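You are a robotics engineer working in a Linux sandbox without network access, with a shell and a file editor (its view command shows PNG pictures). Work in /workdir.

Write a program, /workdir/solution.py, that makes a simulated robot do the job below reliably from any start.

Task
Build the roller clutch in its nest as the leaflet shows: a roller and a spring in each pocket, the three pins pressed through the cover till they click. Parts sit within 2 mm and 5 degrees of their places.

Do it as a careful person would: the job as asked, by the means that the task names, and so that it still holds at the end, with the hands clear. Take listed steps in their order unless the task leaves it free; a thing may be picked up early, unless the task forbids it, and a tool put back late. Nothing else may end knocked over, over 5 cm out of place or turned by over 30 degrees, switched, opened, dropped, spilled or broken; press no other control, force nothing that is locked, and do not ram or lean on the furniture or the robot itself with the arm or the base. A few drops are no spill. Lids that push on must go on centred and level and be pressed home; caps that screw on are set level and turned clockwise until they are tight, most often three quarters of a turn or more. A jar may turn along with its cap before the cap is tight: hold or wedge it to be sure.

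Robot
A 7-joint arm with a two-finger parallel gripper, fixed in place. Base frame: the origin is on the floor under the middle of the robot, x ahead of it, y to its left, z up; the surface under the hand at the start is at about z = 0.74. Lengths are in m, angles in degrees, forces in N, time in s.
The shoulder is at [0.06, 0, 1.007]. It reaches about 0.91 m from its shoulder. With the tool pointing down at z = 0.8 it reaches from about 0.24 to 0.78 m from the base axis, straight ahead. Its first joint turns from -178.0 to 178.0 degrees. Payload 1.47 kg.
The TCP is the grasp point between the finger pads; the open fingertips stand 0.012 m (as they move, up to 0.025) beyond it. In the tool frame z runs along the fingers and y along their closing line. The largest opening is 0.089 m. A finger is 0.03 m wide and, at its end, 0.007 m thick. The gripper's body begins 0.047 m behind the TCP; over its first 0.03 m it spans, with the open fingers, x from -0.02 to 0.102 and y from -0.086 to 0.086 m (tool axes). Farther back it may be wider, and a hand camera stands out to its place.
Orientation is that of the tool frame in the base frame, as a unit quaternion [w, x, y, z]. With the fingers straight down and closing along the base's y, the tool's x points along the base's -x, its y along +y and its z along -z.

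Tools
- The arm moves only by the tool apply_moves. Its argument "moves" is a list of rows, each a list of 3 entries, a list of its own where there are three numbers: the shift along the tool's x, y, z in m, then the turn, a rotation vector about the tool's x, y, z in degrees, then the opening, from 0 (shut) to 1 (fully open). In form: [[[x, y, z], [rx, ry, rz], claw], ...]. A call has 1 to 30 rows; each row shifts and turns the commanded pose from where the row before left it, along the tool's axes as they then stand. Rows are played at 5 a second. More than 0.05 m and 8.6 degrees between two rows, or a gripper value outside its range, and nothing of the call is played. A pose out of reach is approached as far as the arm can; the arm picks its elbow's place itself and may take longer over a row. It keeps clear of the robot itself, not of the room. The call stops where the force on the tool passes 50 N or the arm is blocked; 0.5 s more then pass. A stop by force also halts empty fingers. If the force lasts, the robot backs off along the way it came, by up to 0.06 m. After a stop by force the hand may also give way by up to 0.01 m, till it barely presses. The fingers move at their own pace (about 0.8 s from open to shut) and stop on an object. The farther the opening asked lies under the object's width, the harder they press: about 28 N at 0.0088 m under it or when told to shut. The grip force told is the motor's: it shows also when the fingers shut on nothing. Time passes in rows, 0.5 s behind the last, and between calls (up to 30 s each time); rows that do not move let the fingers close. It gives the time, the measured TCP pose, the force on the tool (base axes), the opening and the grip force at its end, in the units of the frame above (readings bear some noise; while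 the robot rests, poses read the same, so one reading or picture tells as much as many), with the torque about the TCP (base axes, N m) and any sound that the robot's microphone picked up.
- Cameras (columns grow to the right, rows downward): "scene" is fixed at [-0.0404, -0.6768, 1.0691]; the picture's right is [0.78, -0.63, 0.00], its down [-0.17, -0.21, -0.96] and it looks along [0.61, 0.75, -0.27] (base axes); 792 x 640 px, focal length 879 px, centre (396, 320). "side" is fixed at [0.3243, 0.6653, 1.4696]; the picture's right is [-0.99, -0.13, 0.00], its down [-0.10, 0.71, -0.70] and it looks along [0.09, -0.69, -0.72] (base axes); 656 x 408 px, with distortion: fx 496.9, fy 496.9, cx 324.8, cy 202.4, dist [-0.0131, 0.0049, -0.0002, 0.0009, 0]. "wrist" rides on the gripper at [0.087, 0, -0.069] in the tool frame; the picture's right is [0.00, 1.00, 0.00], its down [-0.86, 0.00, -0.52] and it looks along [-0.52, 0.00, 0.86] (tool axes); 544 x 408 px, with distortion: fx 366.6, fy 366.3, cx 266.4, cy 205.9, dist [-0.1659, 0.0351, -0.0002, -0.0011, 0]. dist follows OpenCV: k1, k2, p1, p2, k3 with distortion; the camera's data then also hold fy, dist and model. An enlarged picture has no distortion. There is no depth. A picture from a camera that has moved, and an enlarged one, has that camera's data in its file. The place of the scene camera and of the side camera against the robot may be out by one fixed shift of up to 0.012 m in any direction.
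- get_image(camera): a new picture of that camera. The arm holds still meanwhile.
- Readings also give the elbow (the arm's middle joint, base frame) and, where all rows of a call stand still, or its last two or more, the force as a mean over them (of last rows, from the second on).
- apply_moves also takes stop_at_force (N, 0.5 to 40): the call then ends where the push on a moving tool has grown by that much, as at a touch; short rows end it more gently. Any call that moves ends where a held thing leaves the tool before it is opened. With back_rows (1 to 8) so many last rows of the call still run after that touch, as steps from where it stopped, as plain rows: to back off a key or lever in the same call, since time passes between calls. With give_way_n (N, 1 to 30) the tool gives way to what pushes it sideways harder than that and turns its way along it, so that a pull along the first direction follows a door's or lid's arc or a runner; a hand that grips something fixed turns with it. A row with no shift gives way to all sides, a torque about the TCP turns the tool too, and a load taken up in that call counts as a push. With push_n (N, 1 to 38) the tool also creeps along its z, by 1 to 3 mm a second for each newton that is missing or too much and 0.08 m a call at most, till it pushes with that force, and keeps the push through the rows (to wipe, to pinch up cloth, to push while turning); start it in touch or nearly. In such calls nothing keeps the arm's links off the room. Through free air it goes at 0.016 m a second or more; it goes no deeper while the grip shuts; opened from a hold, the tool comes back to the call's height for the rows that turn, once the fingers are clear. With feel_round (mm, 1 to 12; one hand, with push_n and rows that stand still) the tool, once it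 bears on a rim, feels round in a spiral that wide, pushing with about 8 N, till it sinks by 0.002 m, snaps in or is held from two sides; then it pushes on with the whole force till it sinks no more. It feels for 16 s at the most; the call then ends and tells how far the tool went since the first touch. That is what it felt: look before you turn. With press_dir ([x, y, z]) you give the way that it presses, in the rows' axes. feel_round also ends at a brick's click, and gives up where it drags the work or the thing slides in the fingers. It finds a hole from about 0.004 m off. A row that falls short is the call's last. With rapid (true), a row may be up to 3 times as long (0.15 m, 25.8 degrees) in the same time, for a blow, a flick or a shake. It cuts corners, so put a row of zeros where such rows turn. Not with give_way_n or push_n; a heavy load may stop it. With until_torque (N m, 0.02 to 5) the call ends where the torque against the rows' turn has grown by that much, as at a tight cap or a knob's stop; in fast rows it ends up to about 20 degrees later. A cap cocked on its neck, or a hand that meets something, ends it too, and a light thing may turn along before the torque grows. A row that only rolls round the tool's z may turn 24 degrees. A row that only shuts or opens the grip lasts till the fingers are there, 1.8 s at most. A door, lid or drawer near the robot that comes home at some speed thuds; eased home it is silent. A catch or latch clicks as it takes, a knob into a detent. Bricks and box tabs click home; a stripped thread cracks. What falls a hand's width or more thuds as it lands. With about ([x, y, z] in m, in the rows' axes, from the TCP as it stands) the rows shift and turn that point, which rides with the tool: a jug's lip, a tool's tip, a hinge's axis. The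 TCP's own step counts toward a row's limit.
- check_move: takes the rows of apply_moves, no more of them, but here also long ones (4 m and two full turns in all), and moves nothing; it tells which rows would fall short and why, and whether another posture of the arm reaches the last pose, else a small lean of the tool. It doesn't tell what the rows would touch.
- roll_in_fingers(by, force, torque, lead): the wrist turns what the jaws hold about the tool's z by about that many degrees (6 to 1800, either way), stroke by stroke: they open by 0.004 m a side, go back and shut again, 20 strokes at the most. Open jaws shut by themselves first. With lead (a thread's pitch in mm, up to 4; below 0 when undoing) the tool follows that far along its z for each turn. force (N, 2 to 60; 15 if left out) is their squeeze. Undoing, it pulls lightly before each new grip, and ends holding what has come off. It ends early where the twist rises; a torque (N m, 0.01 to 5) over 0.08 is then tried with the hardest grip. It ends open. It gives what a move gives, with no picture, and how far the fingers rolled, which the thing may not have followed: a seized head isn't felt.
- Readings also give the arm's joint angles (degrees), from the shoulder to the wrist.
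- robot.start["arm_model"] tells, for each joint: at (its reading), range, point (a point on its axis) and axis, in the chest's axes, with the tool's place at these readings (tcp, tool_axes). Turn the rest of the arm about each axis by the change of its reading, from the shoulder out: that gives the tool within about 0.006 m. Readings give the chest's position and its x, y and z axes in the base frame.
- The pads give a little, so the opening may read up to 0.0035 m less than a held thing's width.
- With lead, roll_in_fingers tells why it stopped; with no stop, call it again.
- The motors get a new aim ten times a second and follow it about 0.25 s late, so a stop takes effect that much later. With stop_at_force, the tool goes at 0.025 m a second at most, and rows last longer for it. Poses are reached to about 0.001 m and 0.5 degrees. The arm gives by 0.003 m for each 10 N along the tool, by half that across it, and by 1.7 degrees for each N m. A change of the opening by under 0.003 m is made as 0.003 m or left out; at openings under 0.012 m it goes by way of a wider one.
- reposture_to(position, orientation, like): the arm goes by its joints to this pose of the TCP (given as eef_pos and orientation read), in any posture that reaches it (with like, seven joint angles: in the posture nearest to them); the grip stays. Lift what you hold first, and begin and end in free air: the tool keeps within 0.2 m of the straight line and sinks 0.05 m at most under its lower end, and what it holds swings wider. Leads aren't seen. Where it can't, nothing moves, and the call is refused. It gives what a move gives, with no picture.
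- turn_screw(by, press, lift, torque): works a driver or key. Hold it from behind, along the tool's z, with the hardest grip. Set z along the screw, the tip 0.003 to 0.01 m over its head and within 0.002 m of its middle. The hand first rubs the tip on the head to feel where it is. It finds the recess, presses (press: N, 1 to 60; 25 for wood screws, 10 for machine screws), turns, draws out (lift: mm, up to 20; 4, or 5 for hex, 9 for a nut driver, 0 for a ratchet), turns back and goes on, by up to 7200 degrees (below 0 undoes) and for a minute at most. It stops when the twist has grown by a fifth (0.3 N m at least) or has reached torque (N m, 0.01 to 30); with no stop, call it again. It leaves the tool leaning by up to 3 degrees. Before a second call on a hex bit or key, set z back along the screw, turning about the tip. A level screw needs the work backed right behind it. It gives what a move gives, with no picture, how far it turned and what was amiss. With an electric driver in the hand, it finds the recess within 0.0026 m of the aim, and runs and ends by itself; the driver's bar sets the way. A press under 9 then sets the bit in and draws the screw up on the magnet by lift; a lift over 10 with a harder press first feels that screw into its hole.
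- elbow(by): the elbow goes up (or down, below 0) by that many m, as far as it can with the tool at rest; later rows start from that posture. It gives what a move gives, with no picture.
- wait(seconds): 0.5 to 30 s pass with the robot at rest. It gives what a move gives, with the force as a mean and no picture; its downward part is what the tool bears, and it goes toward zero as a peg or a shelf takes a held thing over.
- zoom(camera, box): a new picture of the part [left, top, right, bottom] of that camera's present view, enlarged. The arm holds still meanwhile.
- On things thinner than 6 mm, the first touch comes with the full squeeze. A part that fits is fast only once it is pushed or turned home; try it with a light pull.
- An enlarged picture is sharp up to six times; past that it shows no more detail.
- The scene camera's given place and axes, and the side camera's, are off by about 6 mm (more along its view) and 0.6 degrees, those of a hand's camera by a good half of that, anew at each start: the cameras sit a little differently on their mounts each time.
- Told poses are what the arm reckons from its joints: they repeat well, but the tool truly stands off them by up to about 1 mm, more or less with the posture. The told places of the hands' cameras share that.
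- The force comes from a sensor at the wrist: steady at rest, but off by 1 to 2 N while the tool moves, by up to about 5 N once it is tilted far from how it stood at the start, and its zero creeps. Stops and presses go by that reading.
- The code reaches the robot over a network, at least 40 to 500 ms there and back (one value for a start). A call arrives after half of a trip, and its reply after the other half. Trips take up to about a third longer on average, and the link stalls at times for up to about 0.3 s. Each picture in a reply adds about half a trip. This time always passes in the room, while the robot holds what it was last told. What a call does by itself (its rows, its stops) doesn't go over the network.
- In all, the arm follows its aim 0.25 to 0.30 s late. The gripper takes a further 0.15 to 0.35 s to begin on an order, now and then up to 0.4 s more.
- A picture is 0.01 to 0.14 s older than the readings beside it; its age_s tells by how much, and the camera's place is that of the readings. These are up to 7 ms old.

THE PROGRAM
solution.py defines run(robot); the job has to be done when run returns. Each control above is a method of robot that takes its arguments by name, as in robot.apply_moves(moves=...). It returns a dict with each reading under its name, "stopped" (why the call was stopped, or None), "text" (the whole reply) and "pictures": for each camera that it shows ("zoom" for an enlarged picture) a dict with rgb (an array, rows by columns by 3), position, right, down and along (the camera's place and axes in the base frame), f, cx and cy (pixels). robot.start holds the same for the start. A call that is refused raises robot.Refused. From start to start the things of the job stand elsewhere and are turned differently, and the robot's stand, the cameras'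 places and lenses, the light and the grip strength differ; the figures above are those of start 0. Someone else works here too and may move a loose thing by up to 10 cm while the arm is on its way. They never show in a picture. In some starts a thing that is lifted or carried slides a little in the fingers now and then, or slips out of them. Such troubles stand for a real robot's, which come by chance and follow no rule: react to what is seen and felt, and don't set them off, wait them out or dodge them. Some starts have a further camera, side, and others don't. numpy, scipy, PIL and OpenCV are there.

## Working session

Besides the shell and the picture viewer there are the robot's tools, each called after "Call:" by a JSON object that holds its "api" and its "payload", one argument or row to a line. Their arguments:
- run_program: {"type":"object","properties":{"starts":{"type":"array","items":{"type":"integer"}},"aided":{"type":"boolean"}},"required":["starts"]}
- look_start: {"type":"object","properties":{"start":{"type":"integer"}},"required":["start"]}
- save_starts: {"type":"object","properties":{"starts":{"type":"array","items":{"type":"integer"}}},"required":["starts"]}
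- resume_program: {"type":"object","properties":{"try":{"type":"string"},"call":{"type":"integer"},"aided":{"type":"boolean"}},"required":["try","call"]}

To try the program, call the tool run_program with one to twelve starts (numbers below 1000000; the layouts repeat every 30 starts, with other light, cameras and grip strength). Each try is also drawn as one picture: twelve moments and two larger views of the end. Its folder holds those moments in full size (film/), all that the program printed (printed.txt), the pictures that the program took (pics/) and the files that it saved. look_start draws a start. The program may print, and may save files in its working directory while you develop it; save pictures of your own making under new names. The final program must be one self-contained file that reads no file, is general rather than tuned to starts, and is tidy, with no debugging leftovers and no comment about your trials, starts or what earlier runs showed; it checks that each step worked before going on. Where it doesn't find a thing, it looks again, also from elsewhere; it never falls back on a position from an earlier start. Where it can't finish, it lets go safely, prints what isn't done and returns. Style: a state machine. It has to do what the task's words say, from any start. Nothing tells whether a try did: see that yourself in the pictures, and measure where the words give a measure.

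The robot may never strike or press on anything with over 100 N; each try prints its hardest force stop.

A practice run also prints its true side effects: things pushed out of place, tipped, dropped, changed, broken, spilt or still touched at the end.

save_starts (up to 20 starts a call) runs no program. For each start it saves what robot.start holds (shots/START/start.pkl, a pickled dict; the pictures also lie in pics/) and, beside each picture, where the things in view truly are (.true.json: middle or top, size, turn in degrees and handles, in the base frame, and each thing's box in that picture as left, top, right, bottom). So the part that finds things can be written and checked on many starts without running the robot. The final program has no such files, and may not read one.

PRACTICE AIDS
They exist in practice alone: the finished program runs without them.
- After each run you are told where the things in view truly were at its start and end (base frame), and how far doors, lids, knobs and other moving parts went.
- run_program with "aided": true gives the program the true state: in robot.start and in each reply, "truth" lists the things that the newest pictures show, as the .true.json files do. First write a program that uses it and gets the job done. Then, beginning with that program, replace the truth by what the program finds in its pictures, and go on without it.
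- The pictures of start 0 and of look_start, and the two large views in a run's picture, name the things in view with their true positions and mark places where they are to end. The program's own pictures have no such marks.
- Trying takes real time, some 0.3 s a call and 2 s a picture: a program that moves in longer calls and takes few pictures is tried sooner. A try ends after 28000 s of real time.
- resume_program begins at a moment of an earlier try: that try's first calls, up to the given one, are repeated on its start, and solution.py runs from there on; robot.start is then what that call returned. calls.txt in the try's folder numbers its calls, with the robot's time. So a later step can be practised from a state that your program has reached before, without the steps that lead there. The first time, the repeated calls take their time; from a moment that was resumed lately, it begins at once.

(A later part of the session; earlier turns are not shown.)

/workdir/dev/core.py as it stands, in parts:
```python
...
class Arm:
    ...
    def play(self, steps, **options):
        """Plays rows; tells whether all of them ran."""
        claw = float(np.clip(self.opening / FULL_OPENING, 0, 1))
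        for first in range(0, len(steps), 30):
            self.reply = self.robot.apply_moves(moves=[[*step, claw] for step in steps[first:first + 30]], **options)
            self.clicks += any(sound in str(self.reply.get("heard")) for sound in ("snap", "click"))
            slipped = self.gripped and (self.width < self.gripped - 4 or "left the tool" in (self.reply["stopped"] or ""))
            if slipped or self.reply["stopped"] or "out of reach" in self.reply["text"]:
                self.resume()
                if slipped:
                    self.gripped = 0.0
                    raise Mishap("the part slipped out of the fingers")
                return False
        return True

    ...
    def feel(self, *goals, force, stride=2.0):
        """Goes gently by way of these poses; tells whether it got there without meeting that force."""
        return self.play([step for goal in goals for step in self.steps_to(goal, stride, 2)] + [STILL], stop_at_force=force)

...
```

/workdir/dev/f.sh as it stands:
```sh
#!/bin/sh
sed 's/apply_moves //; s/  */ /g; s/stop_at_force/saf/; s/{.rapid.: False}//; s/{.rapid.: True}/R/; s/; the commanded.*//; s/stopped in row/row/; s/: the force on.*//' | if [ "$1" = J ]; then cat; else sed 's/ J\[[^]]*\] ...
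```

Call:
{"api": "run_program", "payload": {
  "starts": [212,213,214,215,216,217,218,219,220,221,223,229],
  "aided": true
}}

```text
start 212: the program ran to its end; ended at 1346 s after 812 calls; force stops 0; side effects: none; picture: runs/032_start212/film.png
truly, at the start (base frame, m): clutch roller middle [0.598, 0.052, 0.749], turned -180.0 degrees; accordion spring middle [0.568, 0.27, 0.749], turned 19.0 degrees; clutch roller middle [0.739, 0.286, 0.749], turned 175.0 degrees; accordion spring middle [0.691, 0.296, 0.749], turned -21.0 degrees; clutch roller middle [0.483, 0.057, 0.749], turned -32.0 degrees; accordion spring middle [0.438, 0.377, 0.749], turned -34.0 degrees; clutch roller middle [0.302, 0.281, 0.749], turned 1.0 degrees; accordion spring middle [0.653, 0.299, 0.745], turned -2.0 degrees; clutch roller middle [0.556, 0.03, 0.749], turned 107.0 degrees; accordion spring middle [0.729, 0.228, 0.749], turned -101.0 degrees; clutch roller middle [0.393, 0.307, 0.749], turned -169.0 degrees; accordion spring middle [0.419, 0.255, 0.749], turned -157.0 degrees; bronze thrust ring middle [0.73, 0.019, 0.744], turned 95.0 degrees; inner race middle [0.504, -0.097, 0.757], turned 14.0 degrees; clutch cover middle [0.483, -0.257, 0.748], turned 9.0 degrees; locking pin middle [0.594, -0.098, 0.752], turned 12.0 degrees
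truly, at the end (base frame, m): clutch roller middle [0.542, 0.185, 0.773], turned 141.0 degrees; accordion spring middle [0.6, 0.164, 0.773], turned -32.0 degrees; clutch roller middle [0.595, 0.154, 0.773], turned 130.0 degrees; accordion spring middle [0.579, 0.139, 0.773], turned 92.0 degrees; clutch roller middle [0.595, 0.185, 0.773], turned -10.0 degrees; accordion spring middle [0.547, 0.145, 0.773], turned 29.0 degrees; clutch roller middle [0.543, 0.155, 0.773], turned -15.0 degrees; accordion spring middle [0.589, 0.194, 0.773], turned 30.0 degrees; clutch roller middle [0.568, 0.139, 0.773], turned -171.0 degrees; accordion spring middle [0.537, 0.175, 0.773], turned 149.0 degrees; clutch roller middle [0.568, 0.2, 0.773], turned -115.0 degrees; accordion spring middle [0.557, 0.2, 0.773], turned -88.0 degrees; bronze thrust ring middle [0.568, 0.17, 0.76], turned -15.0 degrees; inner race middle [0.569, 0.169, 0.781], turned 43.0 degrees; clutch cover middle [0.569, 0.17, 0.793], turned 30.0 degrees; locking pin middle [0.526, 0.164, 0.787], turned 29.0 degrees
carry: the part slipped out of the fingers
carry: the cover sits badly in the fingers
pick: the fingers closed to 0.0 mm, not on the cover
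The clutch is built.

start 213: the program ran to its end; ended at 1014 s after 737 calls; force stops 0; side effects: none; picture: runs/032_start213/film.png
truly, at the start (base frame, m): clutch roller middle [0.505, 0.038, 0.749], turned -41.0 degrees; accordion spring middle [0.538, 0.22, 0.749], turned -30.0 degrees; clutch roller middle [0.691, 0.209, 0.749], turned -141.0 degrees; accordion spring middle [0.675, 0.097, 0.749], turned 131.0 degrees; clutch roller middle [0.704, 0.333, 0.749], turned -166.0 degrees; accordion spring middle [0.318, 0.307, 0.749], turned -92.0 degrees; clutch roller middle [0.369, 0.227, 0.749], turned -79.0 degrees; accordion spring middle [0.739, 0.29, 0.749], turned 150.0 degrees; clutch roller middle [0.723, 0.237, 0.749], turned -133.0 degrees; accordion spring middle [0.414, 0.248, 0.749], turned 163.0 degrees; clutch roller middle [0.468, 0.005, 0.749], turned -156.0 degrees; accordion spring middle [0.667, 0.158, 0.749], turned 160.0 degrees; bronze thrust ring middle [0.423, -0.132, 0.744], turned -49.0 degrees; inner race middle [0.408, 0.117, 0.757], turned 76.0 degrees; clutch cover middle [0.643, -0.046, 0.748], turned 0.0 degrees; locking pin middle [0.505, 0.002, 0.752], turned 0.0 degrees
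truly, at the end (base frame, m): clutch roller middle [0.594, 0.135, 0.773], turned -81.0 degrees; accordion spring middle [0.599, 0.114, 0.773], turned -30.0 degrees; clutch roller middle [0.569, 0.149, 0.773], turned -99.0 degrees; accordion spring middle [0.557, 0.15, 0.773], turned -90.0 degrees; clutch roller middle [0.542, 0.104, 0.773], turned -172.0 degrees; accordion spring middle [0.579, 0.089, 0.773], turned -88.0 degrees; clutch roller middle [0.542, 0.135, 0.773], turned -149.0 degrees; accordion spring middle [0.547, 0.094, 0.773], turned -151.0 degrees; clutch roller middle [0.569, 0.089, 0.773], turned -106.0 degrees; accordion spring middle [0.589, 0.145, 0.773], turned -150.0 degrees; clutch roller middle [0.594, 0.104, 0.773], turned 74.0 degrees; accordion spring middle [0.536, 0.125, 0.773], turned 151.0 degrees; bronze thrust ring middle [0.568, 0.12, 0.76], turned -17.0 degrees; inner race middle [0.569, 0.12, 0.781], turned 70.0 degrees; clutch cover middle [0.569, 0.12, 0.793], turned 30.0 degrees; locking pin middle [0.594, 0.087, 0.786], turned -52.0 degrees
carry: the part slipped out of the fingers
The clutch is built.

start 214: the program ran to its end; ended at 3029 s after 2347 calls; force stops 0; side effects: none; picture: runs/032_start214/film.png
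truly, at the start (base frame, m): clutch roller middle [0.661, 0.273, 0.749], turned 1.0 degrees; accordion spring middle [0.676, 0.374, 0.749], turned 168.0 degrees; clutch roller middle [0.393, 0.366, 0.749], turned 83.0 degrees; accordion spring middle [0.459, 0.352, 0.749], turned 157.0 degrees; clutch roller middle [0.719, 0.224, 0.749], turned 40.0 degrees; accordion spring middle [0.425, 0.253, 0.749], turned 46.0 degrees; clutch roller middle [0.433, 0.018, 0.749], turned 105.0 degrees; accordion spring middle [0.679, 0.473, 0.749], turned -27.0 degrees; clutch roller middle [0.413, 0.084, 0.749], turned -149.0 degrees; accordion spring middle [0.495, 0.426, 0.749], turned 33.0 degrees; clutch roller middle [0.614, 0.482, 0.749], turned -52.0 degrees; accordion spring middle [0.648, 0.314, 0.749], turned 138.0 degrees; bronze thrust ring middle [0.754, -0.157, 0.744], turned 149.0 degrees; inner race middle [0.508, -0.227, 0.757], turned -127.0 degrees; clutch cover middle [0.621, 0.006, 0.748], turned -73.0 degrees; locking pin middle [0.549, -0.09, 0.752], turned -106.0 degrees
truly, at the end (base frame, m): clutch roller middle [0.541, 0.155, 0.773], turned 8.0 degrees; accordion spring middle [0.6, 0.164, 0.773], turned 150.0 degrees; clutch roller middle [0.594, 0.154, 0.773], turned 4.0 degrees; accordion spring middle [0.535, 0.175, 0.773], turned 150.0 degrees; clutch roller middle [0.567, 0.139, 0.773], turned 59.0 degrees; accordion spring middle [0.556, 0.201, 0.773], turned 90.0 degrees; clutch roller middle [0.568, 0.2, 0.773], turned -132.0 degrees; accordion spring middle [0.547, 0.145, 0.773], turned -150.0 degrees; clutch roller middle [0.541, 0.185, 0.773], turned 170.0 degrees; accordion spring middle [0.579, 0.139, 0.773], turned 91.0 degrees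; clutch roller middle [0.594, 0.185, 0.773], turned -131.0 degrees; accordion spring middle [0.307, 0.566, 0.749], turned -114.0 degrees; bronze thrust ring middle [0.568, 0.17, 0.76], turned -180.0 degrees; inner race middle [0.567, 0.169, 0.781], turned -72.0 degrees; clutch cover middle [0.621, 0.006, 0.748], turned -73.0 degrees; locking pin middle [0.549, -0.09, 0.752], turned -106.0 degrees
approach: the roller is not where it was seen
approach: the spring is not where it was seen
insert: the spring does not go into its place
insert: the spring does not go into its place
insert: the spring does not go into its place
insert: the spring does not go into its place
insert: the spring does not go into its place
insert: the spring does not go into its place
insert: the spring does not go into its place
insert: the spring does not go into its place
carry: the spring sits badly in the fingers
Not done: spring, cover, pin, pin, pin

start 215: the program ran to its end; ended at 1075 s after 764 calls; force stops 0; side effects: none; picture: runs/032_start215/film.png
truly, at the start (base frame, m): clutch roller middle [0.677, 0.26, 0.749], turned 24.0 degrees; accordion spring middle [0.454, 0.347, 0.749], turned -98.0 degrees; clutch roller middle [0.429, 0.219, 0.749], turned 32.0 degrees; accordion spring middle [0.669, 0.358, 0.749], turned 73.0 degrees; clutch roller middle [0.474, 0.105, 0.749], turned 97.0 degrees; accordion spring middle [0.415, 0.294, 0.749], turned 152.0 degrees; clutch roller middle [0.379, 0.369, 0.749], turned -68.0 degrees; accordion spring middle [0.469, 0.389, 0.749], turned -174.0 degrees; clutch roller middle [0.444, 0.005, 0.749], turned 103.0 degrees; accordion spring middle [0.603, 0.023, 0.749], turned 95.0 degrees; clutch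 roller middle [0.363, 0.272, 0.749], turned -4.0 degrees; accordion spring middle [0.728, 0.111, 0.749], turned 50.0 degrees; bronze thrust ring middle [0.712, 0.175, 0.744], turned 33.0 degrees; inner race middle [0.514, -0.263, 0.757], turned -133.0 degrees; clutch cover middle [0.516, -0.079, 0.748], turned -17.0 degrees; locking pin middle [0.641, -0.028, 0.752], turned 14.0 degrees
truly, at the end (base frame, m): clutch roller middle [0.594, 0.184, 0.773], turned 172.0 degrees; accordion spring middle [0.6, 0.164, 0.773], turned 150.0 degrees; clutch roller middle [0.542, 0.185, 0.773], turned -30.0 degrees; accordion spring middle [0.536, 0.175, 0.773], turned -30.0 degrees; clutch roller middle [0.594, 0.155, 0.773], turned 53.0 degrees; accordion spring middle [0.58, 0.139, 0.773], turned -90.0 degrees; clutch roller middle [0.542, 0.154, 0.773], turned -92.0 degrees; accordion spring middle [0.547, 0.145, 0.773], turned -149.0 degrees; clutch roller middle [0.569, 0.2, 0.773], turned -172.0 degrees; accordion spring middle [0.589, 0.195, 0.773], turned -148.0 degrees; clutch roller middle [0.569, 0.139, 0.773], turned 53.0 degrees; accordion spring middle [0.558, 0.2, 0.773], turned 92.0 degrees; bronze thrust ring middle [0.568, 0.17, 0.76], turned -8.0 degrees; inner race middle [0.568, 0.17, 0.781], turned -83.0 degrees; clutch cover middle [0.569, 0.17, 0.793], turned 30.0 degrees; locking pin middle [0.584, 0.209, 0.787], turned 84.0 degrees
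insert: the part slipped out of the fingers
carry: the part slipped out of the fingers
carry: the part slipped out of the fingers
The clutch is built.

start 216: the program ran to its end; ended at 955 s after 598 calls; force stops 0; side effects: none; picture: runs/032_start216/film.png
truly, at the start (base frame, m): clutch roller middle [0.359, 0.336, 0.749], turned -66.0 degrees; accordion spring middle [0.601, 0.43, 0.749], turned 131.0 degrees; clutch roller middle [0.572, 0.212, 0.749], turned -107.0 degrees; accordion spring middle [0.419, 0.468, 0.749], turned -128.0 degrees; clutch roller middle [0.401, 0.297, 0.749], turned 143.0 degrees; accordion spring middle [0.707, 0.14, 0.749], turned 63.0 degrees; clutch roller middle [0.503, 0.45, 0.749], turned 107.0 degrees; accordion spring middle [0.427, -0.003, 0.749], turned -19.0 degrees; clutch roller middle [0.438, 0.221, 0.749], turned -159.0 degrees; accordion spring middle [0.735, 0.173, 0.749], turned 116.0 degrees; clutch roller middle [0.452, 0.281, 0.749], turned -66.0 degrees; accordion spring middle [0.643, 0.036, 0.749], turned -10.0 degrees; bronze thrust ring middle [0.71, 0.073, 0.744], turned -152.0 degrees; inner race middle [0.435, -0.102, 0.757], turned 65.0 degrees; clutch cover middle [0.624, -0.063, 0.748], turned -143.0 degrees; locking pin middle [0.513, -0.333, 0.752], turned 47.0 degrees
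truly, at the end (base frame, m): clutch roller middle [0.594, 0.135, 0.773], turned -89.0 degrees; accordion spring middle [0.547, 0.095, 0.773], turned 32.0 degrees; clutch roller middle [0.569, 0.15, 0.773], turned -54.0 degrees; accordion spring middle [0.589, 0.145, 0.773], turned -151.0 degrees; clutch roller middle [0.569, 0.089, 0.773], turned -171.0 degrees; accordion spring middle [0.558, 0.151, 0.773], turned 90.0 degrees; clutch roller middle [0.594, 0.105, 0.773], turned 91.0 degrees; accordion spring middle [0.536, 0.126, 0.773], turned -29.0 degrees; clutch roller middle [0.542, 0.135, 0.773], turned 143.0 degrees; accordion spring middle [0.6, 0.114, 0.773], turned -28.0 degrees; clutch roller middle [0.542, 0.105, 0.773], turned -74.0 degrees; accordion spring middle [0.579, 0.089, 0.773], turned 91.0 degrees; bronze thrust ring middle [0.568, 0.12, 0.76], turned 158.0 degrees; inner race middle [0.568, 0.12, 0.781], turned 98.0 degrees; clutch cover middle [0.568, 0.12, 0.793], turned -90.0 degrees; locking pin middle [0.594, 0.087, 0.786], turned 35.0 degrees
approach: the roller is not where it was seen
The clutch is built.

start 217: the program ran to its end; ended at 947 s after 661 calls; force stops 0; side effects: none; picture: runs/032_start217/film.png
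truly, at the start (base frame, m): clutch roller middle [0.731, 0.231, 0.749], turned 139.0 degrees; accordion spring middle [0.64, 0.233, 0.749], turned -104.0 degrees; clutch roller middle [0.475, -0.119, 0.749], turned 55.0 degrees; accordion spring middle [0.452, 0.123, 0.749], turned 22.0 degrees; clutch roller middle [0.689, 0.282, 0.749], turned 39.0 degrees; accordion spring middle [0.489, 0.343, 0.749], turned -1.0 degrees; clutch roller middle [0.389, 0.184, 0.749], turned 109.0 degrees; accordion spring middle [0.662, 0.329, 0.749], turned 72.0 degrees; clutch roller middle [0.808, 0.311, 0.749], turned -82.0 degrees; accordion spring middle [0.437, 0.077, 0.749], turned 164.0 degrees; clutch roller middle [0.658, 0.204, 0.746], turned -107.0 degrees; accordion spring middle [0.588, 0.12, 0.749], turned 103.0 degrees; bronze thrust ring middle [0.695, 0.126, 0.744], turned -146.0 degrees; inner race middle [0.453, -0.193, 0.757], turned -125.0 degrees; clutch cover middle [0.645, -0.161, 0.748], turned -153.0 degrees; locking pin middle [0.415, -0.032, 0.752], turned -133.0 degrees
truly, at the end (base frame, m): clutch roller middle [0.594, 0.005, 0.773], turned -143.0 degrees; accordion spring middle [0.579, -0.011, 0.773], turned -89.0 degrees; clutch roller middle [0.594, 0.035, 0.773], turned 113.0 degrees; accordion spring middle [0.536, 0.025, 0.773], turned -30.0 degrees; clutch roller middle [0.569, -0.011, 0.773], turned 110.0 degrees; accordion spring middle [0.589, 0.045, 0.773], turned 30.0 degrees; clutch roller middle [0.568, 0.051, 0.773], turned -11.0 degrees; accordion spring middle [0.558, 0.05, 0.773], turned -90.0 degrees; clutch roller middle [0.542, 0.004, 0.773], turned -108.0 degrees; accordion spring middle [0.547, -0.005, 0.773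], turned -149.0 degrees; clutch roller middle [0.542, 0.036, 0.773], turned 45.0 degrees; accordion spring middle [0.599, 0.014, 0.773], turned -32.0 degrees; bronze thrust ring middle [0.568, 0.019, 0.76], turned -172.0 degrees; inner race middle [0.569, 0.02, 0.781], turned -93.0 degrees; clutch cover middle [0.568, 0.02, 0.793], turned -90.0 degrees; locking pin middle [0.594, -0.013, 0.786], turned -174.0 degrees
pick: the fingers met something on their way down to the spring
The clutch is built.

start 218: the program ran to its end; ended at 926 s after 552 calls; force stops 0; side effects: none; picture: runs/032_start218/film.png
truly, at the start (base frame, m): clutch roller middle [0.749, 0.164, 0.749], turned 125.0 degrees; accordion spring middle [0.43, 0.085, 0.749], turned 80.0 degrees; clutch roller middle [0.786, 0.191, 0.749], turned -8.0 degrees; accordion spring middle [0.711, 0.095, 0.749], turned -22.0 degrees; clutch roller middle [0.378, 0.252, 0.749], turned -166.0 degrees; accordion spring middle [0.429, 0.258, 0.749], turned 163.0 degrees; clutch roller middle [0.538, -0.159, 0.749], turned -42.0 degrees; accordion spring middle [0.694, 0.027, 0.749], turned -105.0 degrees; clutch roller middle [0.451, 0.01, 0.749], turned -7.0 degrees; accordion spring middle [0.414, 0.114, 0.749], turned 152.0 degrees; clutch roller middle [0.711, 0.197, 0.749], turned -144.0 degrees; accordion spring middle [0.66, -0.081, 0.749], turned 50.0 degrees; bronze thrust ring middle [0.571, -0.468, 0.744], turned -130.0 degrees; inner race middle [0.421, -0.456, 0.757], turned 81.0 degrees; clutch cover middle [0.461, -0.285, 0.748], turned 157.0 degrees; locking pin middle [0.551, -0.258, 0.752], turned -127.0 degrees
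truly, at the end (base frame, m): clutch roller middle [0.542, -0.015, 0.773], turned 10.0 degrees; accordion spring middle [0.6, -0.036, 0.773], turned -29.0 degrees; clutch roller middle [0.594, -0.016, 0.773], turned 68.0 degrees; accordion spring middle [0.557, 0.0, 0.773], turned 88.0 degrees; clutch roller middle [0.594, -0.046, 0.773], turned 127.0 degrees; accordion spring middle [0.537, -0.024, 0.773], turned 150.0 degrees; clutch roller middle [0.569, -0.061, 0.773], turned 71.0 degrees; accordion spring middle [0.579, -0.06, 0.773], turned -90.0 degrees; clutch roller middle [0.542, -0.046, 0.773], turned 24.0 degrees; accordion spring middle [0.547, -0.055, 0.773], turned -150.0 degrees; clutch roller middle [0.568, 0.0, 0.773], turned 110.0 degrees; accordion spring middle [0.589, -0.005, 0.773], turned 29.0 degrees; bronze thrust ring middle [0.568, -0.03, 0.76], turned -93.0 degrees; inner race middle [0.568, -0.031, 0.781], turned 127.0 degrees; clutch cover middle [0.568, -0.03, 0.793], turned 150.0 degrees; locking pin middle [0.526, -0.036, 0.786], turned -89.0 degrees
The clutch is built.

start 219: the program ran to its end; ended at 1008 s after 650 calls; force stops 0; side effects: none; picture: runs/032_start219/film.png
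truly, at the start (base frame, m): clutch roller middle [0.394, 0.244, 0.749], turned -119.0 degrees; accordion spring middle [0.721, 0.29, 0.749], turned 88.0 degrees; clutch roller middle [0.431, 0.274, 0.749], turned 69.0 degrees; accordion spring middle [0.532, 0.456, 0.749], turned 120.0 degrees; clutch roller middle [0.459, 0.436, 0.749], turned 53.0 degrees; accordion spring middle [0.501, 0.17, 0.749], turned -98.0 degrees; clutch roller middle [0.408, 0.137, 0.749], turned 59.0 degrees; accordion spring middle [0.445, 0.352, 0.749], turned 113.0 degrees; clutch roller middle [0.51, 0.103, 0.749], turned -178.0 degrees; accordion spring middle [0.569, 0.038, 0.749], turned -32.0 degrees; clutch roller middle [0.449, -0.041, 0.749], turned 56.0 degrees; accordion spring middle [0.779, 0.162, 0.749], turned 97.0 degrees; bronze thrust ring middle [0.506, -0.139, 0.744], turned -153.0 degrees; inner race middle [0.565, -0.286, 0.757], turned -24.0 degrees; clutch cover middle [0.633, -0.072, 0.748], turned 105.0 degrees; locking pin middle [0.518, -0.06, 0.752], turned -169.0 degrees
truly, at the end (base frame, m): clutch roller middle [0.618, 0.15, 0.773], turned -74.0 degrees; accordion spring middle [0.64, 0.144, 0.773], turned 31.0 degrees; clutch roller middle [0.619, 0.089, 0.773], turned 118.0 degrees; accordion spring middle [0.608, 0.151, 0.773], turned -89.0 degrees; clutch roller middle [0.644, 0.104, 0.773], turned -70.0 degrees; accordion spring middle [0.587, 0.126, 0.773], turned 150.0 degrees; clutch roller middle [0.592, 0.135, 0.773], turned 11.0 degrees; accordion spring middle [0.597, 0.095, 0.773], turned 30.0 degrees; clutch roller middle [0.645, 0.135, 0.773], turned -157.0 degrees; accordion spring middle [0.629, 0.089, 0.773], turned 90.0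 degrees; clutch roller middle [0.592, 0.104, 0.773], turned 90.0 degrees; accordion spring middle [0.65, 0.114, 0.773], turned -30.0 degrees; bronze thrust ring middle [0.618, 0.12, 0.76], turned -120.0 degrees; inner race middle [0.618, 0.12, 0.781], turned 18.0 degrees; clutch cover middle [0.618, 0.12, 0.793], turned 150.0 degrees; locking pin middle [0.576, 0.114, 0.787], turned -151.0 degrees
pick: the fingers closed to 0.0 mm, not on the roller
The clutch is built.

start 220: the program ran to its end; ended at 1100 s after 769 calls; force stops 0; side effects: none; picture: runs/032_start220/film.png
truly, at the start (base frame, m): clutch roller middle [0.48, 0.152, 0.749], turned -168.0 degrees; accordion spring middle [0.377, 0.29, 0.749], turned 101.0 degrees; clutch roller middle [0.716, 0.412, 0.749], turned 12.0 degrees; accordion spring middle [0.724, 0.294, 0.749], turned -54.0 degrees; clutch roller middle [0.677, 0.221, 0.749], turned 144.0 degrees; accordion spring middle [0.738, 0.469, 0.749], turned 92.0 degrees; clutch roller middle [0.3, 0.409, 0.749], turned 2.0 degrees; accordion spring middle [0.456, 0.333, 0.749], turned 167.0 degrees; clutch roller middle [0.417, 0.216, 0.749], turned 21.0 degrees; accordion spring middle [0.672, 0.314, 0.749], turned -154.0 degrees; clutch roller middle [0.412, 0.463, 0.749], turned -150.0 degrees; accordion spring middle [0.693, 0.375, 0.749], turned 126.0 degrees; bronze thrust ring middle [0.421, 0.078, 0.744], turned -106.0 degrees; inner race middle [0.818, 0.018, 0.757], turned 63.0 degrees; clutch cover middle [0.595, 0.078, 0.748], turned 5.0 degrees; locking pin middle [0.673, 0.066, 0.752], turned 94.0 degrees
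truly, at the end (base frame, m): clutch roller middle [0.594, 0.255, 0.773], turned 145.0 degrees; accordion spring middle [0.579, 0.239, 0.773], turned 90.0 degrees; clutch roller middle [0.594, 0.284, 0.773], turned -28.0 degrees; accordion spring middle [0.6, 0.264, 0.773], turned -31.0 degrees; clutch roller middle [0.542, 0.284, 0.773], turned 87.0 degrees; accordion spring middle [0.557, 0.301, 0.773], turned 89.0 degrees; clutch roller middle [0.568, 0.299, 0.773], turned 28.0 degrees; accordion spring middle [0.547, 0.245, 0.773], turned -147.0 degrees; clutch roller middle [0.542, 0.255, 0.773], turned 23.0 degrees; accordion spring middle [0.536, 0.275, 0.773], turned 150.0 degrees; clutch roller middle [0.568, 0.239, 0.773], turned -109.0 degrees; accordion spring middle [0.589, 0.294, 0.773], turned -149.0 degrees; bronze thrust ring middle [0.568, 0.27, 0.76], turned -79.0 degrees; inner race middle [0.569, 0.27, 0.781], turned 42.0 degrees; clutch cover middle [0.569, 0.27, 0.793], turned 30.0 degrees; locking pin middle [0.594, 0.237, 0.787], turned 32.0 degrees
approach: the ring is not where it was seen
set_down: the part slipped out of the fingers
The clutch is built.

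start 221: the program ran to its end; ended at 778 s after 534 calls; force stops 0; side effects: none; picture: runs/032_start221/film.png
truly, at the start (base frame, m): clutch roller middle [0.423, 0.498, 0.749], turned 97.0 degrees; accordion spring middle [0.461, 0.288, 0.749], turned 133.0 degrees; clutch roller middle [0.695, 0.316, 0.749], turned 103.0 degrees; accordion spring middle [0.682, 0.202, 0.749], turned -179.0 degrees; clutch roller middle [0.532, 0.043, 0.749], turned -109.0 degrees; accordion spring middle [0.375, 0.392, 0.749], turned -118.0 degrees; clutch roller middle [0.557, 0.106, 0.749], turned -87.0 degrees; accordion spring middle [0.442, 0.366, 0.749], turned 66.0 degrees; clutch roller middle [0.681, 0.398, 0.749], turned 59.0 degrees; accordion spring middle [0.706, 0.478, 0.749], turned -109.0 degrees; clutch roller middle [0.43, 0.305, 0.749], turned 81.0 degrees; accordion spring middle [0.697, 0.246, 0.749], turned 142.0 degrees; bronze thrust ring middle [0.422, 0.221, 0.744], turned -129.0 degrees; inner race middle [0.703, -0.119, 0.757], turned -104.0 degrees; clutch cover middle [0.674, 0.054, 0.748], turned 119.0 degrees; locking pin middle [0.605, 0.14, 0.752], turned 16.0 degrees
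truly, at the end (base frame, m): clutch roller middle [0.594, 0.235, 0.773], turned 80.0 degrees; accordion spring middle [0.547, 0.195, 0.773], turned 32.0 degrees; clutch roller middle [0.542, 0.235, 0.773], turned 45.0 degrees; accordion spring middle [0.536, 0.225, 0.773], turned 151.0 degrees; clutch roller middle [0.568, 0.25, 0.773], turned -32.0 degrees; accordion spring middle [0.6, 0.214, 0.773], turned 150.0 degrees; clutch roller middle [0.568, 0.19, 0.773], turned -11.0 degrees; accordion spring middle [0.578, 0.189, 0.773], turned 92.0 degrees; clutch roller middle [0.594, 0.205, 0.773], turned 3.0 degrees; accordion spring middle [0.557, 0.251, 0.773], turned -90.0 degrees; clutch roller middle [0.542, 0.204, 0.773], turned 88.0 degrees; accordion spring middle [0.589, 0.245, 0.773], turned 30.0 degrees; bronze thrust ring middle [0.568, 0.22, 0.76], turned -136.0 degrees; inner race middle [0.568, 0.22, 0.781], turned -71.0 degrees; clutch cover middle [0.568, 0.22, 0.793], turned 150.0 degrees; locking pin middle [0.594, 0.187, 0.786], turned -172.0 degrees
The clutch is built.

start 223: the program ran to its end; ended at 1299 s after 755 calls; force stops 0; side effects: none; picture: runs/032_start223/film.png
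truly, at the start (base frame, m): clutch roller middle [0.502, 0.073, 0.749], turned 90.0 degrees; accordion spring middle [0.711, 0.443, 0.749], turned 9.0 degrees; clutch roller middle [0.78, 0.37, 0.749], turned 93.0 degrees; accordion spring middle [0.426, 0.391, 0.749], turned -51.0 degrees; clutch roller middle [0.477, 0.113, 0.749], turned -25.0 degrees; accordion spring middle [0.725, 0.185, 0.749], turned 43.0 degrees; clutch roller middle [0.655, 0.377, 0.746], turned 79.0 degrees; accordion spring middle [0.663, 0.316, 0.749], turned 12.0 degrees; clutch roller middle [0.625, 0.113, 0.749], turned -25.0 degrees; accordion spring middle [0.666, 0.139, 0.749], turned 33.0 degrees; clutch roller middle [0.605, 0.536, 0.749], turned 10.0 degrees; accordion spring middle [0.473, 0.333, 0.749], turned -115.0 degrees; bronze thrust ring middle [0.719, 0.302, 0.744], turned -71.0 degrees; inner race middle [0.725, -0.178, 0.757], turned 143.0 degrees; clutch cover middle [0.617, 0.007, 0.748], turned 164.0 degrees; locking pin middle [0.429, 0.036, 0.752], turned 174.0 degrees
truly, at the end (base frame, m): clutch roller middle [0.594, 0.234, 0.773], turned -163.0 degrees; accordion spring middle [0.58, 0.189, 0.773], turned 90.0 degrees; clutch roller middle [0.569, 0.25, 0.773], turned 108.0 degrees; accordion spring middle [0.589, 0.244, 0.773], turned -149.0 degrees; clutch roller middle [0.594, 0.205, 0.773], turned -68.0 degrees; accordion spring middle [0.558, 0.25, 0.773], turned 89.0 degrees; clutch roller middle [0.542, 0.205, 0.773], turned 148.0 degrees; clutch roller middle [0.569, 0.189, 0.773], turned 53.0 degrees; accordion spring middle [0.6, 0.214, 0.773], turned -30.0 degrees; clutch roller middle [0.542, 0.235, 0.773], turned -68.0 degrees;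 accordion spring middle [0.547, 0.195, 0.773], turned -150.0 degrees; bronze thrust ring middle [0.568, 0.22, 0.76], turned -112.0 degrees; inner race middle [0.568, 0.22, 0.781], turned 176.0 degrees; clutch cover middle [0.569, 0.22, 0.793], turned 150.0 degrees; locking pin middle [0.527, 0.214, 0.786], turned 172.0 degrees; locking pin middle [0.584, 0.259, 0.787], turned 131.0 degrees
carry: the part slipped out of the fingers
The clutch is built.

start 229: the program ran to its end; ended at 966 s after 665 calls; force stops 0; side effects: none; picture: runs/032_start229/film.png
truly, at the start (base frame, m): clutch roller middle [0.607, -0.125, 0.749], turned 174.0 degrees; accordion spring middle [0.714, 0.33, 0.749], turned 143.0 degrees; clutch roller middle [0.787, 0.234, 0.749], turned -40.0 degrees; accordion spring middle [0.76, 0.201, 0.749], turned 37.0 degrees; clutch roller middle [0.694, -0.099, 0.749], turned -57.0 degrees; accordion spring middle [0.758, -0.08, 0.749], turned 1.0 degrees; clutch roller middle [0.559, 0.126, 0.749], turned 157.0 degrees; accordion spring middle [0.801, 0.139, 0.749], turned -86.0 degrees; clutch roller middle [0.521, -0.044, 0.749], turned -7.0 degrees; accordion spring middle [0.567, 0.04, 0.749], turned 23.0 degrees; clutch roller middle [0.73, -0.118, 0.749], turned -67.0 degrees; accordion spring middle [0.549, 0.228, 0.749], turned -89.0 degrees; bronze thrust ring middle [0.534, -0.177, 0.744], turned 120.0 degrees; inner race middle [0.502, 0.042, 0.757], turned -9.0 degrees; clutch cover middle [0.574, -0.356, 0.748], turned -114.0 degrees; locking pin middle [0.63, -0.252, 0.752], turned 142.0 degrees
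truly, at the end (base frame, m): clutch roller middle [0.669, -0.011, 0.773], turned -92.0 degrees; accordion spring middle [0.636, 0.025, 0.773], turned 150.0 degrees; clutch roller middle [0.642, 0.035, 0.773], turned -121.0 degrees; accordion spring middle [0.657, 0.05, 0.773], turned -91.0 degrees; clutch roller middle [0.694, 0.004, 0.773], turned -73.0 degrees; accordion spring middle [0.647, -0.005, 0.773], turned 32.0 degrees; clutch roller middle [0.642, 0.004, 0.773], turned 177.0 degrees; accordion spring middle [0.689, 0.045, 0.773], turned -151.0 degrees; clutch roller middle [0.694, 0.034, 0.773], turned 27.0 degrees; accordion spring middle [0.679, -0.011, 0.773], turned 90.0 degrees; clutch roller middle [0.668, 0.051, 0.773], turned -152.0 degrees; accordion spring middle [0.7, 0.014, 0.773], turned 149.0 degrees; bronze thrust ring middle [0.668, 0.019, 0.76], turned 144.0 degrees; inner race middle [0.668, 0.02, 0.781], turned -17.0 degrees; clutch cover middle [0.668, 0.02, 0.793], turned -90.0 degrees; locking pin middle [0.684, 0.059, 0.787], turned -130.0 degrees
approach: the pin is not where it was seen
The clutch is built.
```

```bash
cd /workdir && python3 dev/sum.py 032 | cut -c1-400
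```

```text
== 032_start212 cpu 196 MB 358 done 18 clock 1345.8
  [shift roller6 p20] [spring10 0.,0. slant] [shift spring11 p0] [erect spring11 p63] 
  !spring11#360 carry the part slipped [stray spring [536.7 176.3 53. ] y137 t0m s0.30] [shift spring13 p-20] [slid cover14#537 x-0.1 z1.1 r-0 s0.30 true[-1.1 1.4 2.1] t0] 
  !cover14#537 carry the cover sits badly in the fingers [slid cover14#540 x-0.6 z1.1 r-0 s0.34 true[-1.9 0.7 2.3] t0] 
  !cover14#613 pick the fingers closed to 0.0 mm, not on the cover 
  t -0. 0.2 -0.1 0.2 -0.2 -0.1 | yaw 1.9(2) -1.4(-1) -0.7(-1) 1.7(2) -2.2(-2) -0.2(0) -0.5(-39) | snaps 3
== 032_start213 cpu 174 MB 366 done 18 clock 1014.1
  [MISSED roller [505 38 9 ] r104 y-41 0 t0] [slid ring0#79 x1.6 z-2.8 r-0 s0.75 true[-0.5 1.2 -1. ] t0] [slid race1#101 x1.6 z-2.7 r-0 s0.69 true[-0.1 0.5 -1.5] t0] [slid roller3#142 x1.5 z-2.6 r-0 s0.68 true[ 0.7 0.7 -1.1] t0] [unwind] [shift roller4 p10] [slid roller4#179 x2.1 z-3.3 r-0 s0.72 true[ 0.9 1.2 -0.1] t1] [unseen roller7#232] [nudge spring8] 
  !spring10#340 carry the part slipped [stray spring [535.6 126. 52.8] y151 t0 s0.38] [shift spring10 p10] [stray spring [535.2 126.1 52.2] y148 t0 s0.34] [nudge spring13] [slid cover14#617 x1.6 z-3.0 r0 s0.44 true[ 0.1 1. -1.3] t0] 
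  t -0.5 -0.6 0.7 0.4 -0.4 -0.1 | yaw -0.3(-1) 0.6(0) -0.4(-1) 1.6(1) 0.0(-1) -0.7(-2) -0.4(-39) | snaps 3
== 032_start214 cpu 558 MB 373 done 13 clock 3029.0
  [MISSED roller [661 273 9 ] r139 y1 0 t0] [MISSED spring [648 314 9 ] r165 y138 0 t0] [MISSED ring [ 754 -157 4 ] r376 y149 0 t0] [MISSED cover [621 6 8 ] r172 y-73 0 t0] [unseen roller2#124] 
  !roller2#124 approach the roller is not where it was seen [stray roller [588.2 192. 42.2] y-144 t91 s0.32] [MISSED roller [413 84 9 ] r177 y-149 0 t0] [MISSED roller [614 482 9 ] r315 y-52 0 t0] [MISSED spring [648 314 9 ] r165 y138 0 t0] [unseen roller7#327] [stray roller [587.8 192. 42. ] y-146 t92 s0.30] [shift roller7 p20] 
  !spring8#432 approach the spring is not where it was seen [nudge spring8] [nudge spring9] x2 [shift spring10 p20] [nudge spring10] [spring11 0.8,0.] [shift spring12 p10] [unseen spring13#708] [stray spring [536. 176.8 52.7] y147 t0 s0.38] [MISSED cover [621 6 8 ] r173 y-73 0 t0] [stray spring [535.9 176.7 52.3] y147 t0 s0.38] [unseen spring13#839] x2 [slid spring13#858 x-3.2 z-0.2 r0 s0.61 true[
  !spring13#861 insert the spring does not go into its place [slid spring13#948 x5.3 z0.2 r0 s0.65 true[ 2.4 -5.1 -0.1] t1] [stray spring [536. 176.6 52.7] y149 t0 s0.38] [MISSED spring [426 327 9 ] r212 y-139 0 t0] [slid spring13#1037 x2.8 z0.3 r-0 s0.57 true[ 0.3 0.7 -0.1] t0] [spring13 -1.7,-0.] 
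  !spring13#1040 insert the spring does not go into its place [stray spring [535.5 177.1 52.4] y147 t0 s0.37] [MISSED pin [549 -90 12 ] r261 y-106 0 t0] [slid spring13#1226 x-2.4 z-0.1 r-0 s0.59 true[-0.2 0.6 0. ] t0] [spring13 -1.7,-0
  t -0.2 -0.1 -0.5 -0.6 -0.4 0. | yaw -0.6(2) -0.7(2) -0.3(2) 1.1(3) -0.3(2) | snaps 0
== 032_start215 cpu 155 MB 368 done 18 clock 1075.0
  
  !ring0#80 insert the part slipped 
  !roller6#269 carry the part slipped [stray roller [596.6 156.1 41.9] y60 t86 s0.30] [erect roller7 p63] [shift spring8 p10] [nudge spring9] 
  !cover14#557 carry the part slipped [unwind] 
  t -0.6 -0.5 -0. 0.5 0.5 -0.1 | yaw 1.9(2) 0.2(0) 1.1(1) 0.1(0) -0.2(0) 2.1(2) 0.3(-38) | snaps 3
== 032_start216 cpu 99 MB 371 done 18 clock 954.9
  [unseen roller3#135] 
  !roller3#135 approach the roller is not where it was seen [stray roller [542.9 150.6 43.1] y179 t96 s0.30] 
  t -0.6 -0.2 0. 1. 0.5 -0.1 | yaw -0.0(0) 1.0(1) 1.4(1) 1.0(1) 1.4(2) -1.1(-1) -0.5(-39) | snaps 3
== 032_start217 cpu 109 MB 371 done 18 clock 946.5
  [shift roller3 p0] [erect roller3 p63] [shift roller4 p30] 
  !spring8#285 pick the fingers met something on their way down to the spring [nudge spring9] [shift spring13 p0] 
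  t -0.1 -0.5 0.9 0.8 -0.1 -0.3 | yaw 0.2(-0) -0.3(-0) 0.7(1) 0.5(1) -1.7(-2) -0.5(-0) -0.2(-38) | snaps 3
== 032_start218 cpu 74 MB 322 done 18 clock 926.3
  [shift roller7 p20] [shift spring8 p0] [nudge spring12] [nudge spring13] 
  t -0.4 -0.4 0.5 0.6 -0.3 -0.5 | yaw -1.9(-2) 0.3(0) -0.6(0) -0.1(0) 0.8(1) -0.9(-1) 0.0(-38) | snaps 3
== 032_start219 cpu 109 MB 361 done 18 clock 1008.4
  
  !roller5#183 pick the fingers closed to 0.0 mm, not on the roller [stray roller [625.1 89. 42.9] y179 t95 s0.30] [shift spring8 p0] [shift spring12 p20] [shift spring13 p10] [shift pin17 p10] 
  t -0.5 0. 0.8 0.7 0.1 -0.5 | yaw 0.5(1) 0.2(-0) 0.1(-0) -0.3(-0) -0.3(-0) 1.3(1) 0.1(-38) | snaps 3
== 032_start220 cpu 177 MB 353 done 18 clock 1099.5
  [unseen ring0#68] 
  !ring0#68 approach the ring is not where it was seen [shift race1 p20] 
  !race1#166 set_down the part slipped [shift roller7 p20] [shift spring8 p43] [slid spring8#384 x-1.7 z-0.6 r-0 s0.62 true[-0.4 0.4 -1.1] t0] [nudge spring8] [nudge spring9] [spring10 0.,0. slant] [nudge spring11] [shift spring12 p10] [shift spring13 p10] 
  t 0.1 0.5 -0.3 -0.9 -0.2 -0.2 | yaw -0.6(-1) 0.2(-0) 2.3(3) -0.3(-0) -1.4(-1) 1.2(1) -0.6(-38) | snaps 3
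== 032_start221 cpu 79 MB 311 done 18 clock 778.3
  [shift roller6 p10] [shift spring8 p30] [erect pin17 p-9] 
  t 0.1 -0.2 0.3 -0.2 0.1 -0.1 | yaw 0.2(-0) 1.1(1) 2.4(2) 1.6(2) 0.1(-0) -0.1(-0) -0.2(-38) | snaps 3
== 032_start223 cpu 116 MB 362 done 18 clock 1298.8
  [shift ring0 p10] [shift roller2 p30] [shift roller3 p20] [shift roller4 p0] [erect roller4 p63] 
  !roller7#300 carry the part slipped [shift roller7 p0] [erect roller7 p63] [shift spring8 p10] [shift spring11 p30] [nudge spring12] 
  t -0.6 -0.1 0.2 0.5 -0.4 -0.6 | yaw -1.4(-1) -1.2(-1) -0.1(-0) -0.2(-0) -0.1(-0) 1.4(1) -0.0(-38) | snaps 3
== 032_start229 cpu 115 MB 371 done 18 clock 966.0
  [shift roller3 p20] [unseen roller6#206] x2 [shift spring8 p10] [shift spring9 p10] [shift spring13 p20] [nudge spring13] [nudge cover14] [unseen pin17#554] 
  !pin17#554 approach the pin is not where it was seen 
  t -0.1 -0.1 0.3 0.8 -0. -0.4 | yaw -0.7(-1) 0.2(-0) 1.5(2) 0.1(-0) -0.9(-1) -1.0(-1) 0.0(-38) | snaps 3
```

```bash
cd /workdir && n=$(grep -n "does not go" runs/032_start214/log.txt | head -1 | cut -d: -f1); awk -v n=$n 'NR>n-175 && NR<n+25' runs/032_start214/log.txt | grep -v "apply_moves n[23] " | sed 's/apply_moves //; s/  */ /g; s/stop_at_force/saf/; s/{.rapid.: False}//; s/{.rapid.: True}/R/; s/J\[.*\]//; s/: the force on.*//' | cut -c1-150 | tail -90
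```

```text
 #783 t1075.8 n4 R p[233.2 230.9 259.6] e[0.1 0.1 0.3] w25.6 F[0.8, 1.0, -0.9]  
 #786 t1077.5 n4 R p[294.4 312.4 249.6] e[ 0.1 -0. 0.2] w25.6 F[1.1, 0.9, -1.1]  
 #789 t1079.3 n5 R p[400.6 191.2 249.7] e[ 0.6 -0.8 0.2] w25.6 F[0.9, 1.2, -0.7]  
 #792 t1081.2 n5 R p[447.9 39.1 249.1] e[-0.6 -0.3 -0.3] w25.6 F[0.8, 1.6, -0.9]  
 #795 t1083.1 n5 R p[ 431.2 -120.2 249.3] e[-0.4 -0.3 -0.1] w25.6 F[1.0, 1.6, -0.4]  
 #798 t1084.8 n4 R p[ 565.9 -123.7 249.5] e[0.6 0.7 0. ] w25.6 F[1.1, 1.5, -0.7]  
 #801 t1086.7 n5 R p[574.4 77.4 249.4] e[-0.3 0.5 -0.1] w25.6 F[1.1, 1.2, -0.7]  
 #804 t1088.6 n5 R p[507.4 266. 249.7] e[ 0.4 -0.6 0.3] w25.6 F[0.9, 1.3, -0.7]  
 #807 t1090.4 n5 R p[372.5 416.5 249.5] e[0.2 0.1 0.1] w25.6 F[1.0, 1.4, -0.9]  
 #810 t1092.1 n4 R p[519.3 444.2 242. ] e[ 0.7 -0.3 0.7] w25.6 F[0.8, 1.4, -0.7]  
 #813 t1094.2 n5 R p[636.6 274.8 242.1] e[ 0.2 -0.2 0.8] w25.6 F[1.1, 1.6, -0.7]  
 #816 t1096.2 n5 R p[693.7 76.8 241.1] e[-0.4 -0. -0.2] w25.6 F[1.3, 1.6, -0.7]  
 #819 t1098.1 n5 R p[ 685.7 -129.7 240.7] e[ 0.2 -0.3 -0.6] w25.6 F[1.1, 1.6, -0.6]  
 #825 t1101.5 n5 R p[715.6 79.4 233.7] e[ 0.1 -0. 0.9] w25.6 F[1.4, 1.9, -0.3]  
 #828 t1103.3 n5 R p[656.3 285.2 233.1] e[0.3 0.8 0.3] w25.6 F[1.0, 1.7, -0.4]  
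 #831 t1105.2 n5 R p[534.2 459.6 233.1] e[0.1 0. 0.3] w25.6 F[0.8, 1.4, -0.4]  
search_housing #833 spring13
 #834 t1136.7 n7 R p[567.9 149. 164.1] e[ 0.3 0.4 -0.6] w25.6 F[0.8, 1.1, -0.8]  
 #836 t1138.7 n6 R p[511.2 151.7 140.2] e[-0.3 0.4 0. ] w25.6 F[1.3, 1.4, -0.4]  
 #838 t1140.7 n6 R p[555. 187.1 165. ] e[0.3 0. 0.2] w25.6 F[0.9, 0.8, -1.1]  
 stray spring [535.9 176.7 52.3] y147 t0 s0.38
 parts cover [619.2 6. 6.4] y-37 t0 s0.36 | roller [326.1 -79.7 9.1] y0 t0 s0.49 | roller [482.7 570.7 6.2] y87 t78 s0.35 | spring [679.7 520. 6.2] y1
approach #839 spring13
 #840 t1148.2 n9 R p[647.9 515. 100.8] e[ 0.1 -0.3 1. ] w25.6 F[1.4, 1.4, -0.5]  
 #842 t1150.5 n7 R p[675.1 506.9 69.3] e[ 0.9 -0. -0.4] w25.6 F[1.3, 1.4, -0.8]  
 inspect spring [724.5 530.5 4.6] y88 t92 s0.38 foot -0.3 moved [-13.7 2.6 -1. ] 
 wider spring [722.2 530.5 3.7] y-92 t90 s0.37 foot -1.1 moved [-16. 2.6 -2. ] 
approach #843 spring13
 #844 t1156.1 n8 R p[609.5 461.4 84.2] e[-0.3 -0. -0.1] w25.6 F[1.3, 1.7, -0.4]  
 #846 t1158.2 n7 R p[644.7 490.8 100.1] e[-0.2 -0. 0.3] w25.6 F[1.2, 1.5, -0.7]  
 inspect spring [671.4 522.9 8.7] y125 t86 s0.36 foot 2.5 moved [-8.3 2.9 2.5] 
 wider spring [666.9 534.3 6.9] y-179 t84 s0.36 foot 0.1 moved [-12.9 14.3 0.7] 
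approach #847 spring13
 #848 t1166.6 n12 R p[614.2 369.4 74.1] e[ 0.1 -0.5 -0. ] w25.6 F[0.7, 0.9, -1.0]  
 #850 t1168.8 n7 R p[637.3 331.4 60. ] e[ 0.5 -0.1 0.3] w25.6 F[0.7, 1.0, -0.9]  
 inspect spring [648.5 315.1 8.3] y136 t0 s0.65 foot -1.2 moved [-0.2 3.9 -1.4] true[648. 314. 9.] y138.0 t0
 #852 t1171.8 n7 R p[598.6 362.3 73.4] e[-0.4 0.3 -0.5] w25.6 F[0.4, 0.8, -0.7]  
 #854 t1174.0 n7 R p[631.2 331.9 59.2] e[-0.2 0.5 -0.2] w25.6 F[0.8, 1.0, -1.1]  
 inspect spring [648.3 315.2 8.5] y136 t0 s0.70 foot -1.0 moved [-0.2 0.2 -1. ] true[648. 314. 9.] y138.0 t0
 grasp fit [653.7 310.02 38.6 ] tw-72 pitch0.0 c0.24 o19
pick #855 spring13
 #856 t1177.0 n7 R p[653.8 309.7 48.3] e[ 0.1 -0.3 -0.3] w18.8 F[0.8, 1.0, -0.7]  
 #857 t1178.8 n6 {'saf': 4} p[653.8 310.4 38.7] e[0.1 0.4 0.1] w18.8 F[0.7, 0.8, -0.7]  
carry #858 spring13
 #859 t1184.4 n17  p[596.3 198.3 94.4] e[-0.1 0.3 -0.5] w8.8 F[0.8, 0.9, -1.0]  
 housing [566.25 172.74] yaw87.96 z0.2 s0.63
 held exp[-7.23 0.05 38.9 ] dfoot[-3.25 5.76 -0.2 ] dmid[-3.25 5.76 -0.2 ] rot[-0. 0. -2.95] s0.61 true[-0.3 0.9 0.3] t1
insert #861 spring13
 #863 t1187.8 n14 {'saf': 4} p[594.9 206.6 82.8] e[ 0.1 -0.3 12.7] w8.8 F[0.9, 1.1, -0.5]  stopped in row 6
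 held exp[-10.47 5.81 38.7 ] dfoot[ 0.26 -0.16 0.33] dmid[ 0.31 -0.14 0.33] rot[ 0.13 -0.32 -1.38] s0.64 true[ 3.3 -5.4 0.9] t0
 #871 t1196.8 n14 {'saf': 4} p[595.4 207.8 82.8] e[-0.1 0.5 12.7] w8.8 F[0.9, 1.2, 0.1]  stopped in row 6
 held exp[-10.47 5.81 38.7 ] dfoot[ 0.74 0.1 -0. ] dmid[ 0.72 0.11 -0. ] rot[ 0.1 0.07 -2.81] s0.69 true[ 3.6 -5. 0.8] t0
 #879 t1205.8 n14 {'saf': 4} p[595. 206.4 82.7] e[ 0.8 -0.2 12.7] w8.8 F[0.7, 1.0, -0.3]  stopped in row 6
 held exp[-10.47 5.81 38.7 ] dfoot[ 0.16 -0.07 0.28] dmid[ 0.24 -0.09 0.28] rot[-0.14 -0.5 -1.21] s0.63 true[ 2.7 -4.8 0.7] t0
 #887 t1214.7 n14 {'saf': 4} p[594.3 207.3 82.8] e[-0.2 -0.4 12.7] w8.8 F[0.7, 1.2, 0.0]  stopped in row 5
 held exp[-10.47 5.81 38.7 ] dfoot[ 0.74 0.07 -0.01] dmid[ 0.72 0.1 -0.01] rot[ 0.17 0.11 -2.84] s0.68 true[ 2.6 -4.9 0.9] t0
 #895 t1224.1 n7  p[597.5 202.7 86.7] e[ 0.3 0.3 -0.1] w8.8 F[0.3, 1.1, -1.0]  
 #896 t1230.5 n29 {'saf': 12} p[595.5 206.6 82.8] e[ 0.7 -0.3 3.1] w8.8 F[1.7, 0.9, 3.6]  
 #897 t1232.0 n10 {'saf': 4} p[595.2 206.3 82.7] e[ 0.4 -0.6 12.6] w8.8 F[0.9, 0.8, 0.1]  stopped in row 4
 held exp[-10.47 5.81 38.7 ] dfoot[0.75 0.03 0. ] dmid[0.73 0.08 0. ] rot[ 0.27 0.14 -2.96] s0.68 true[ 2.3 -5. 0.6] t0
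 #908 t1245.0 n7  p[598.4 202.4 86.5] e[ 0.5 -0.3 -0.3] w8.8 F[0.6, 0.8, -0.9]  
 #909 t1251.4 n29 {'saf': 12} p[595.6 207.6 82.7] e[0.1 0.3 3. ] w8.8 F[0.7, 1.2, 4.5]  
 #910 t1252.8 n10 {'saf': 4} p[595.6 207.7 82.7] e[ 0.1 0.4 12.7] w8.8 F[0.4, 1.0, 0.4]  stopped in row 4
 held exp[-10.47 5.81 38.7 ] dfoot[-1.02 0.04 0.03] dmid[-1.02 0.07 0.03] rot[ 0.13 0.04 -3.07] s0.65 true[ 3.2 -5.2 -0.2] t1
 #920 t1264.5 n7  p[596.5 201.9 86.9] e[-0.2 -0.1 0.1] w8.8 F[0.4, 0.8, -0.8]  
 #921 t1270.9 n29 {'saf': 12} p[594.7 206.4 82.4] e[ 0.5 -0.2 2.6] w8.8 F[1.1, 1.5, 4.3]  
 #922 t1272.2 n10 {'saf': 4} p[594.6 205.9 82.4] e[ 0.4 -0.7 12.3] w8.8 F[0.5, 0.6, 0.2]  stopped in row 4
 held exp[-10.47 5.81 38.7 ] dfoot[ 0.13 -0.08 0.25] dmid[ 0.22 -0.1 0.25] rot[-0.13 -0.53 -0.95] s0.63 true[ 2.8 -4.6 0.4] t1
 #933 t1285.1 n14 {'saf': 4} p[596.4 207.9 82.7] e[ 0.1 0.2 12.6] w8.8 F[0.8, 1.0, -0.2]  stopped in row 6
 held exp[-10.47 5.81 38.7 ] dfoot[ 0.18 -0.12 0.23] dmid[ 0.21 -0.12 0.23] rot[ 0.02 -0.22 -1.09] s0.65 true[ 2.9 -5.6 0.8] t1
 #941 t1294.2 n14 {'saf': 4} p[593.3 206.8 82.4] e[-0. 0.7 12.3] w8.8 F[0.8, 0.9, -0.4]  stopped in row 6
 held exp[-10.47 5.81 38.7 ] dfoot[ 0.15 -0.1 0.23] dmid[ 0.21 -0.11 0.23] rot[-0.03 -0.34 -1.03] s0.65 true[ 2.3 -5. -0.4] t1
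 reached 43.8 offset [-1.7 -0. ] slant 0
!! insert Mishap('the spring does not go into its place')
recover #947 spring13
set_down #948 spring13
 #949 t1304.3 n11  p[436. 334.7 51.7] e[-0.2 -0.6 1. ] w8.8 F[0.7, 1.1, -0.8]  
 held exp[-10.47 5.81 38.7 ] dfoot[5.29 0.05 0.16] dmid[5.28 0.05 0.16] rot[ 0. 0. -0.35] s0.65 true[ 2.4 -5.1 -0.1] t1
 #951 t1306.5 n7  p[432.4 331.5 51.3] e[ 0.3 -0.3 0.5] w8.8 F[1.1, 1.0, -0.5]  
 #953 t1310.2 n10 {'saf': 2} p[432.6 332.4 38.4] e[0.4 0.6 2.5] w8.8 F[0.9, 1.2, -0.2]  stopped in row 9
recover #957 spring13
check #959 spring13
 #960 t1320.2 n5 R p[520.8 134. 110.6] e[-0.3 0.3 0.4] w27.2 F[0.9, 1.4, -0.2]  
 housing [568.01 170.24] yaw88.20 z-0.2 s0.76
 seat spring8 1 d[0.1 0.3 0. ] y-0.7 s0.72 true[-0.3 1. -0.5] y2 t0
 seat roller2 1 d[-1.2 -0.4 -0. ] y0.0 s0.85 true[-1.7 0.9 -0.5] y21 t0
 seat spring9 1 d[-0.1 0.4 0. ] y-0.1 s0.72 true[-0.5 1. -0.5] y2 t0
 seat roller3 1 d[-0.1 -0.1 -0. ] y0.0 s0.81 true[-0.5 1.2 -0.5] y22 t0
 seat spring10 1 d[-0.2 0.5 0. ] y0.6 s0.72 true[-0.3 1.3 -0.5] y2 t0
 seat roller4 1 d[ 0.2 -0.3 -0. ] y0.0 s0.80 true[ 0.6 0.7 -0.5] y40 t0
```

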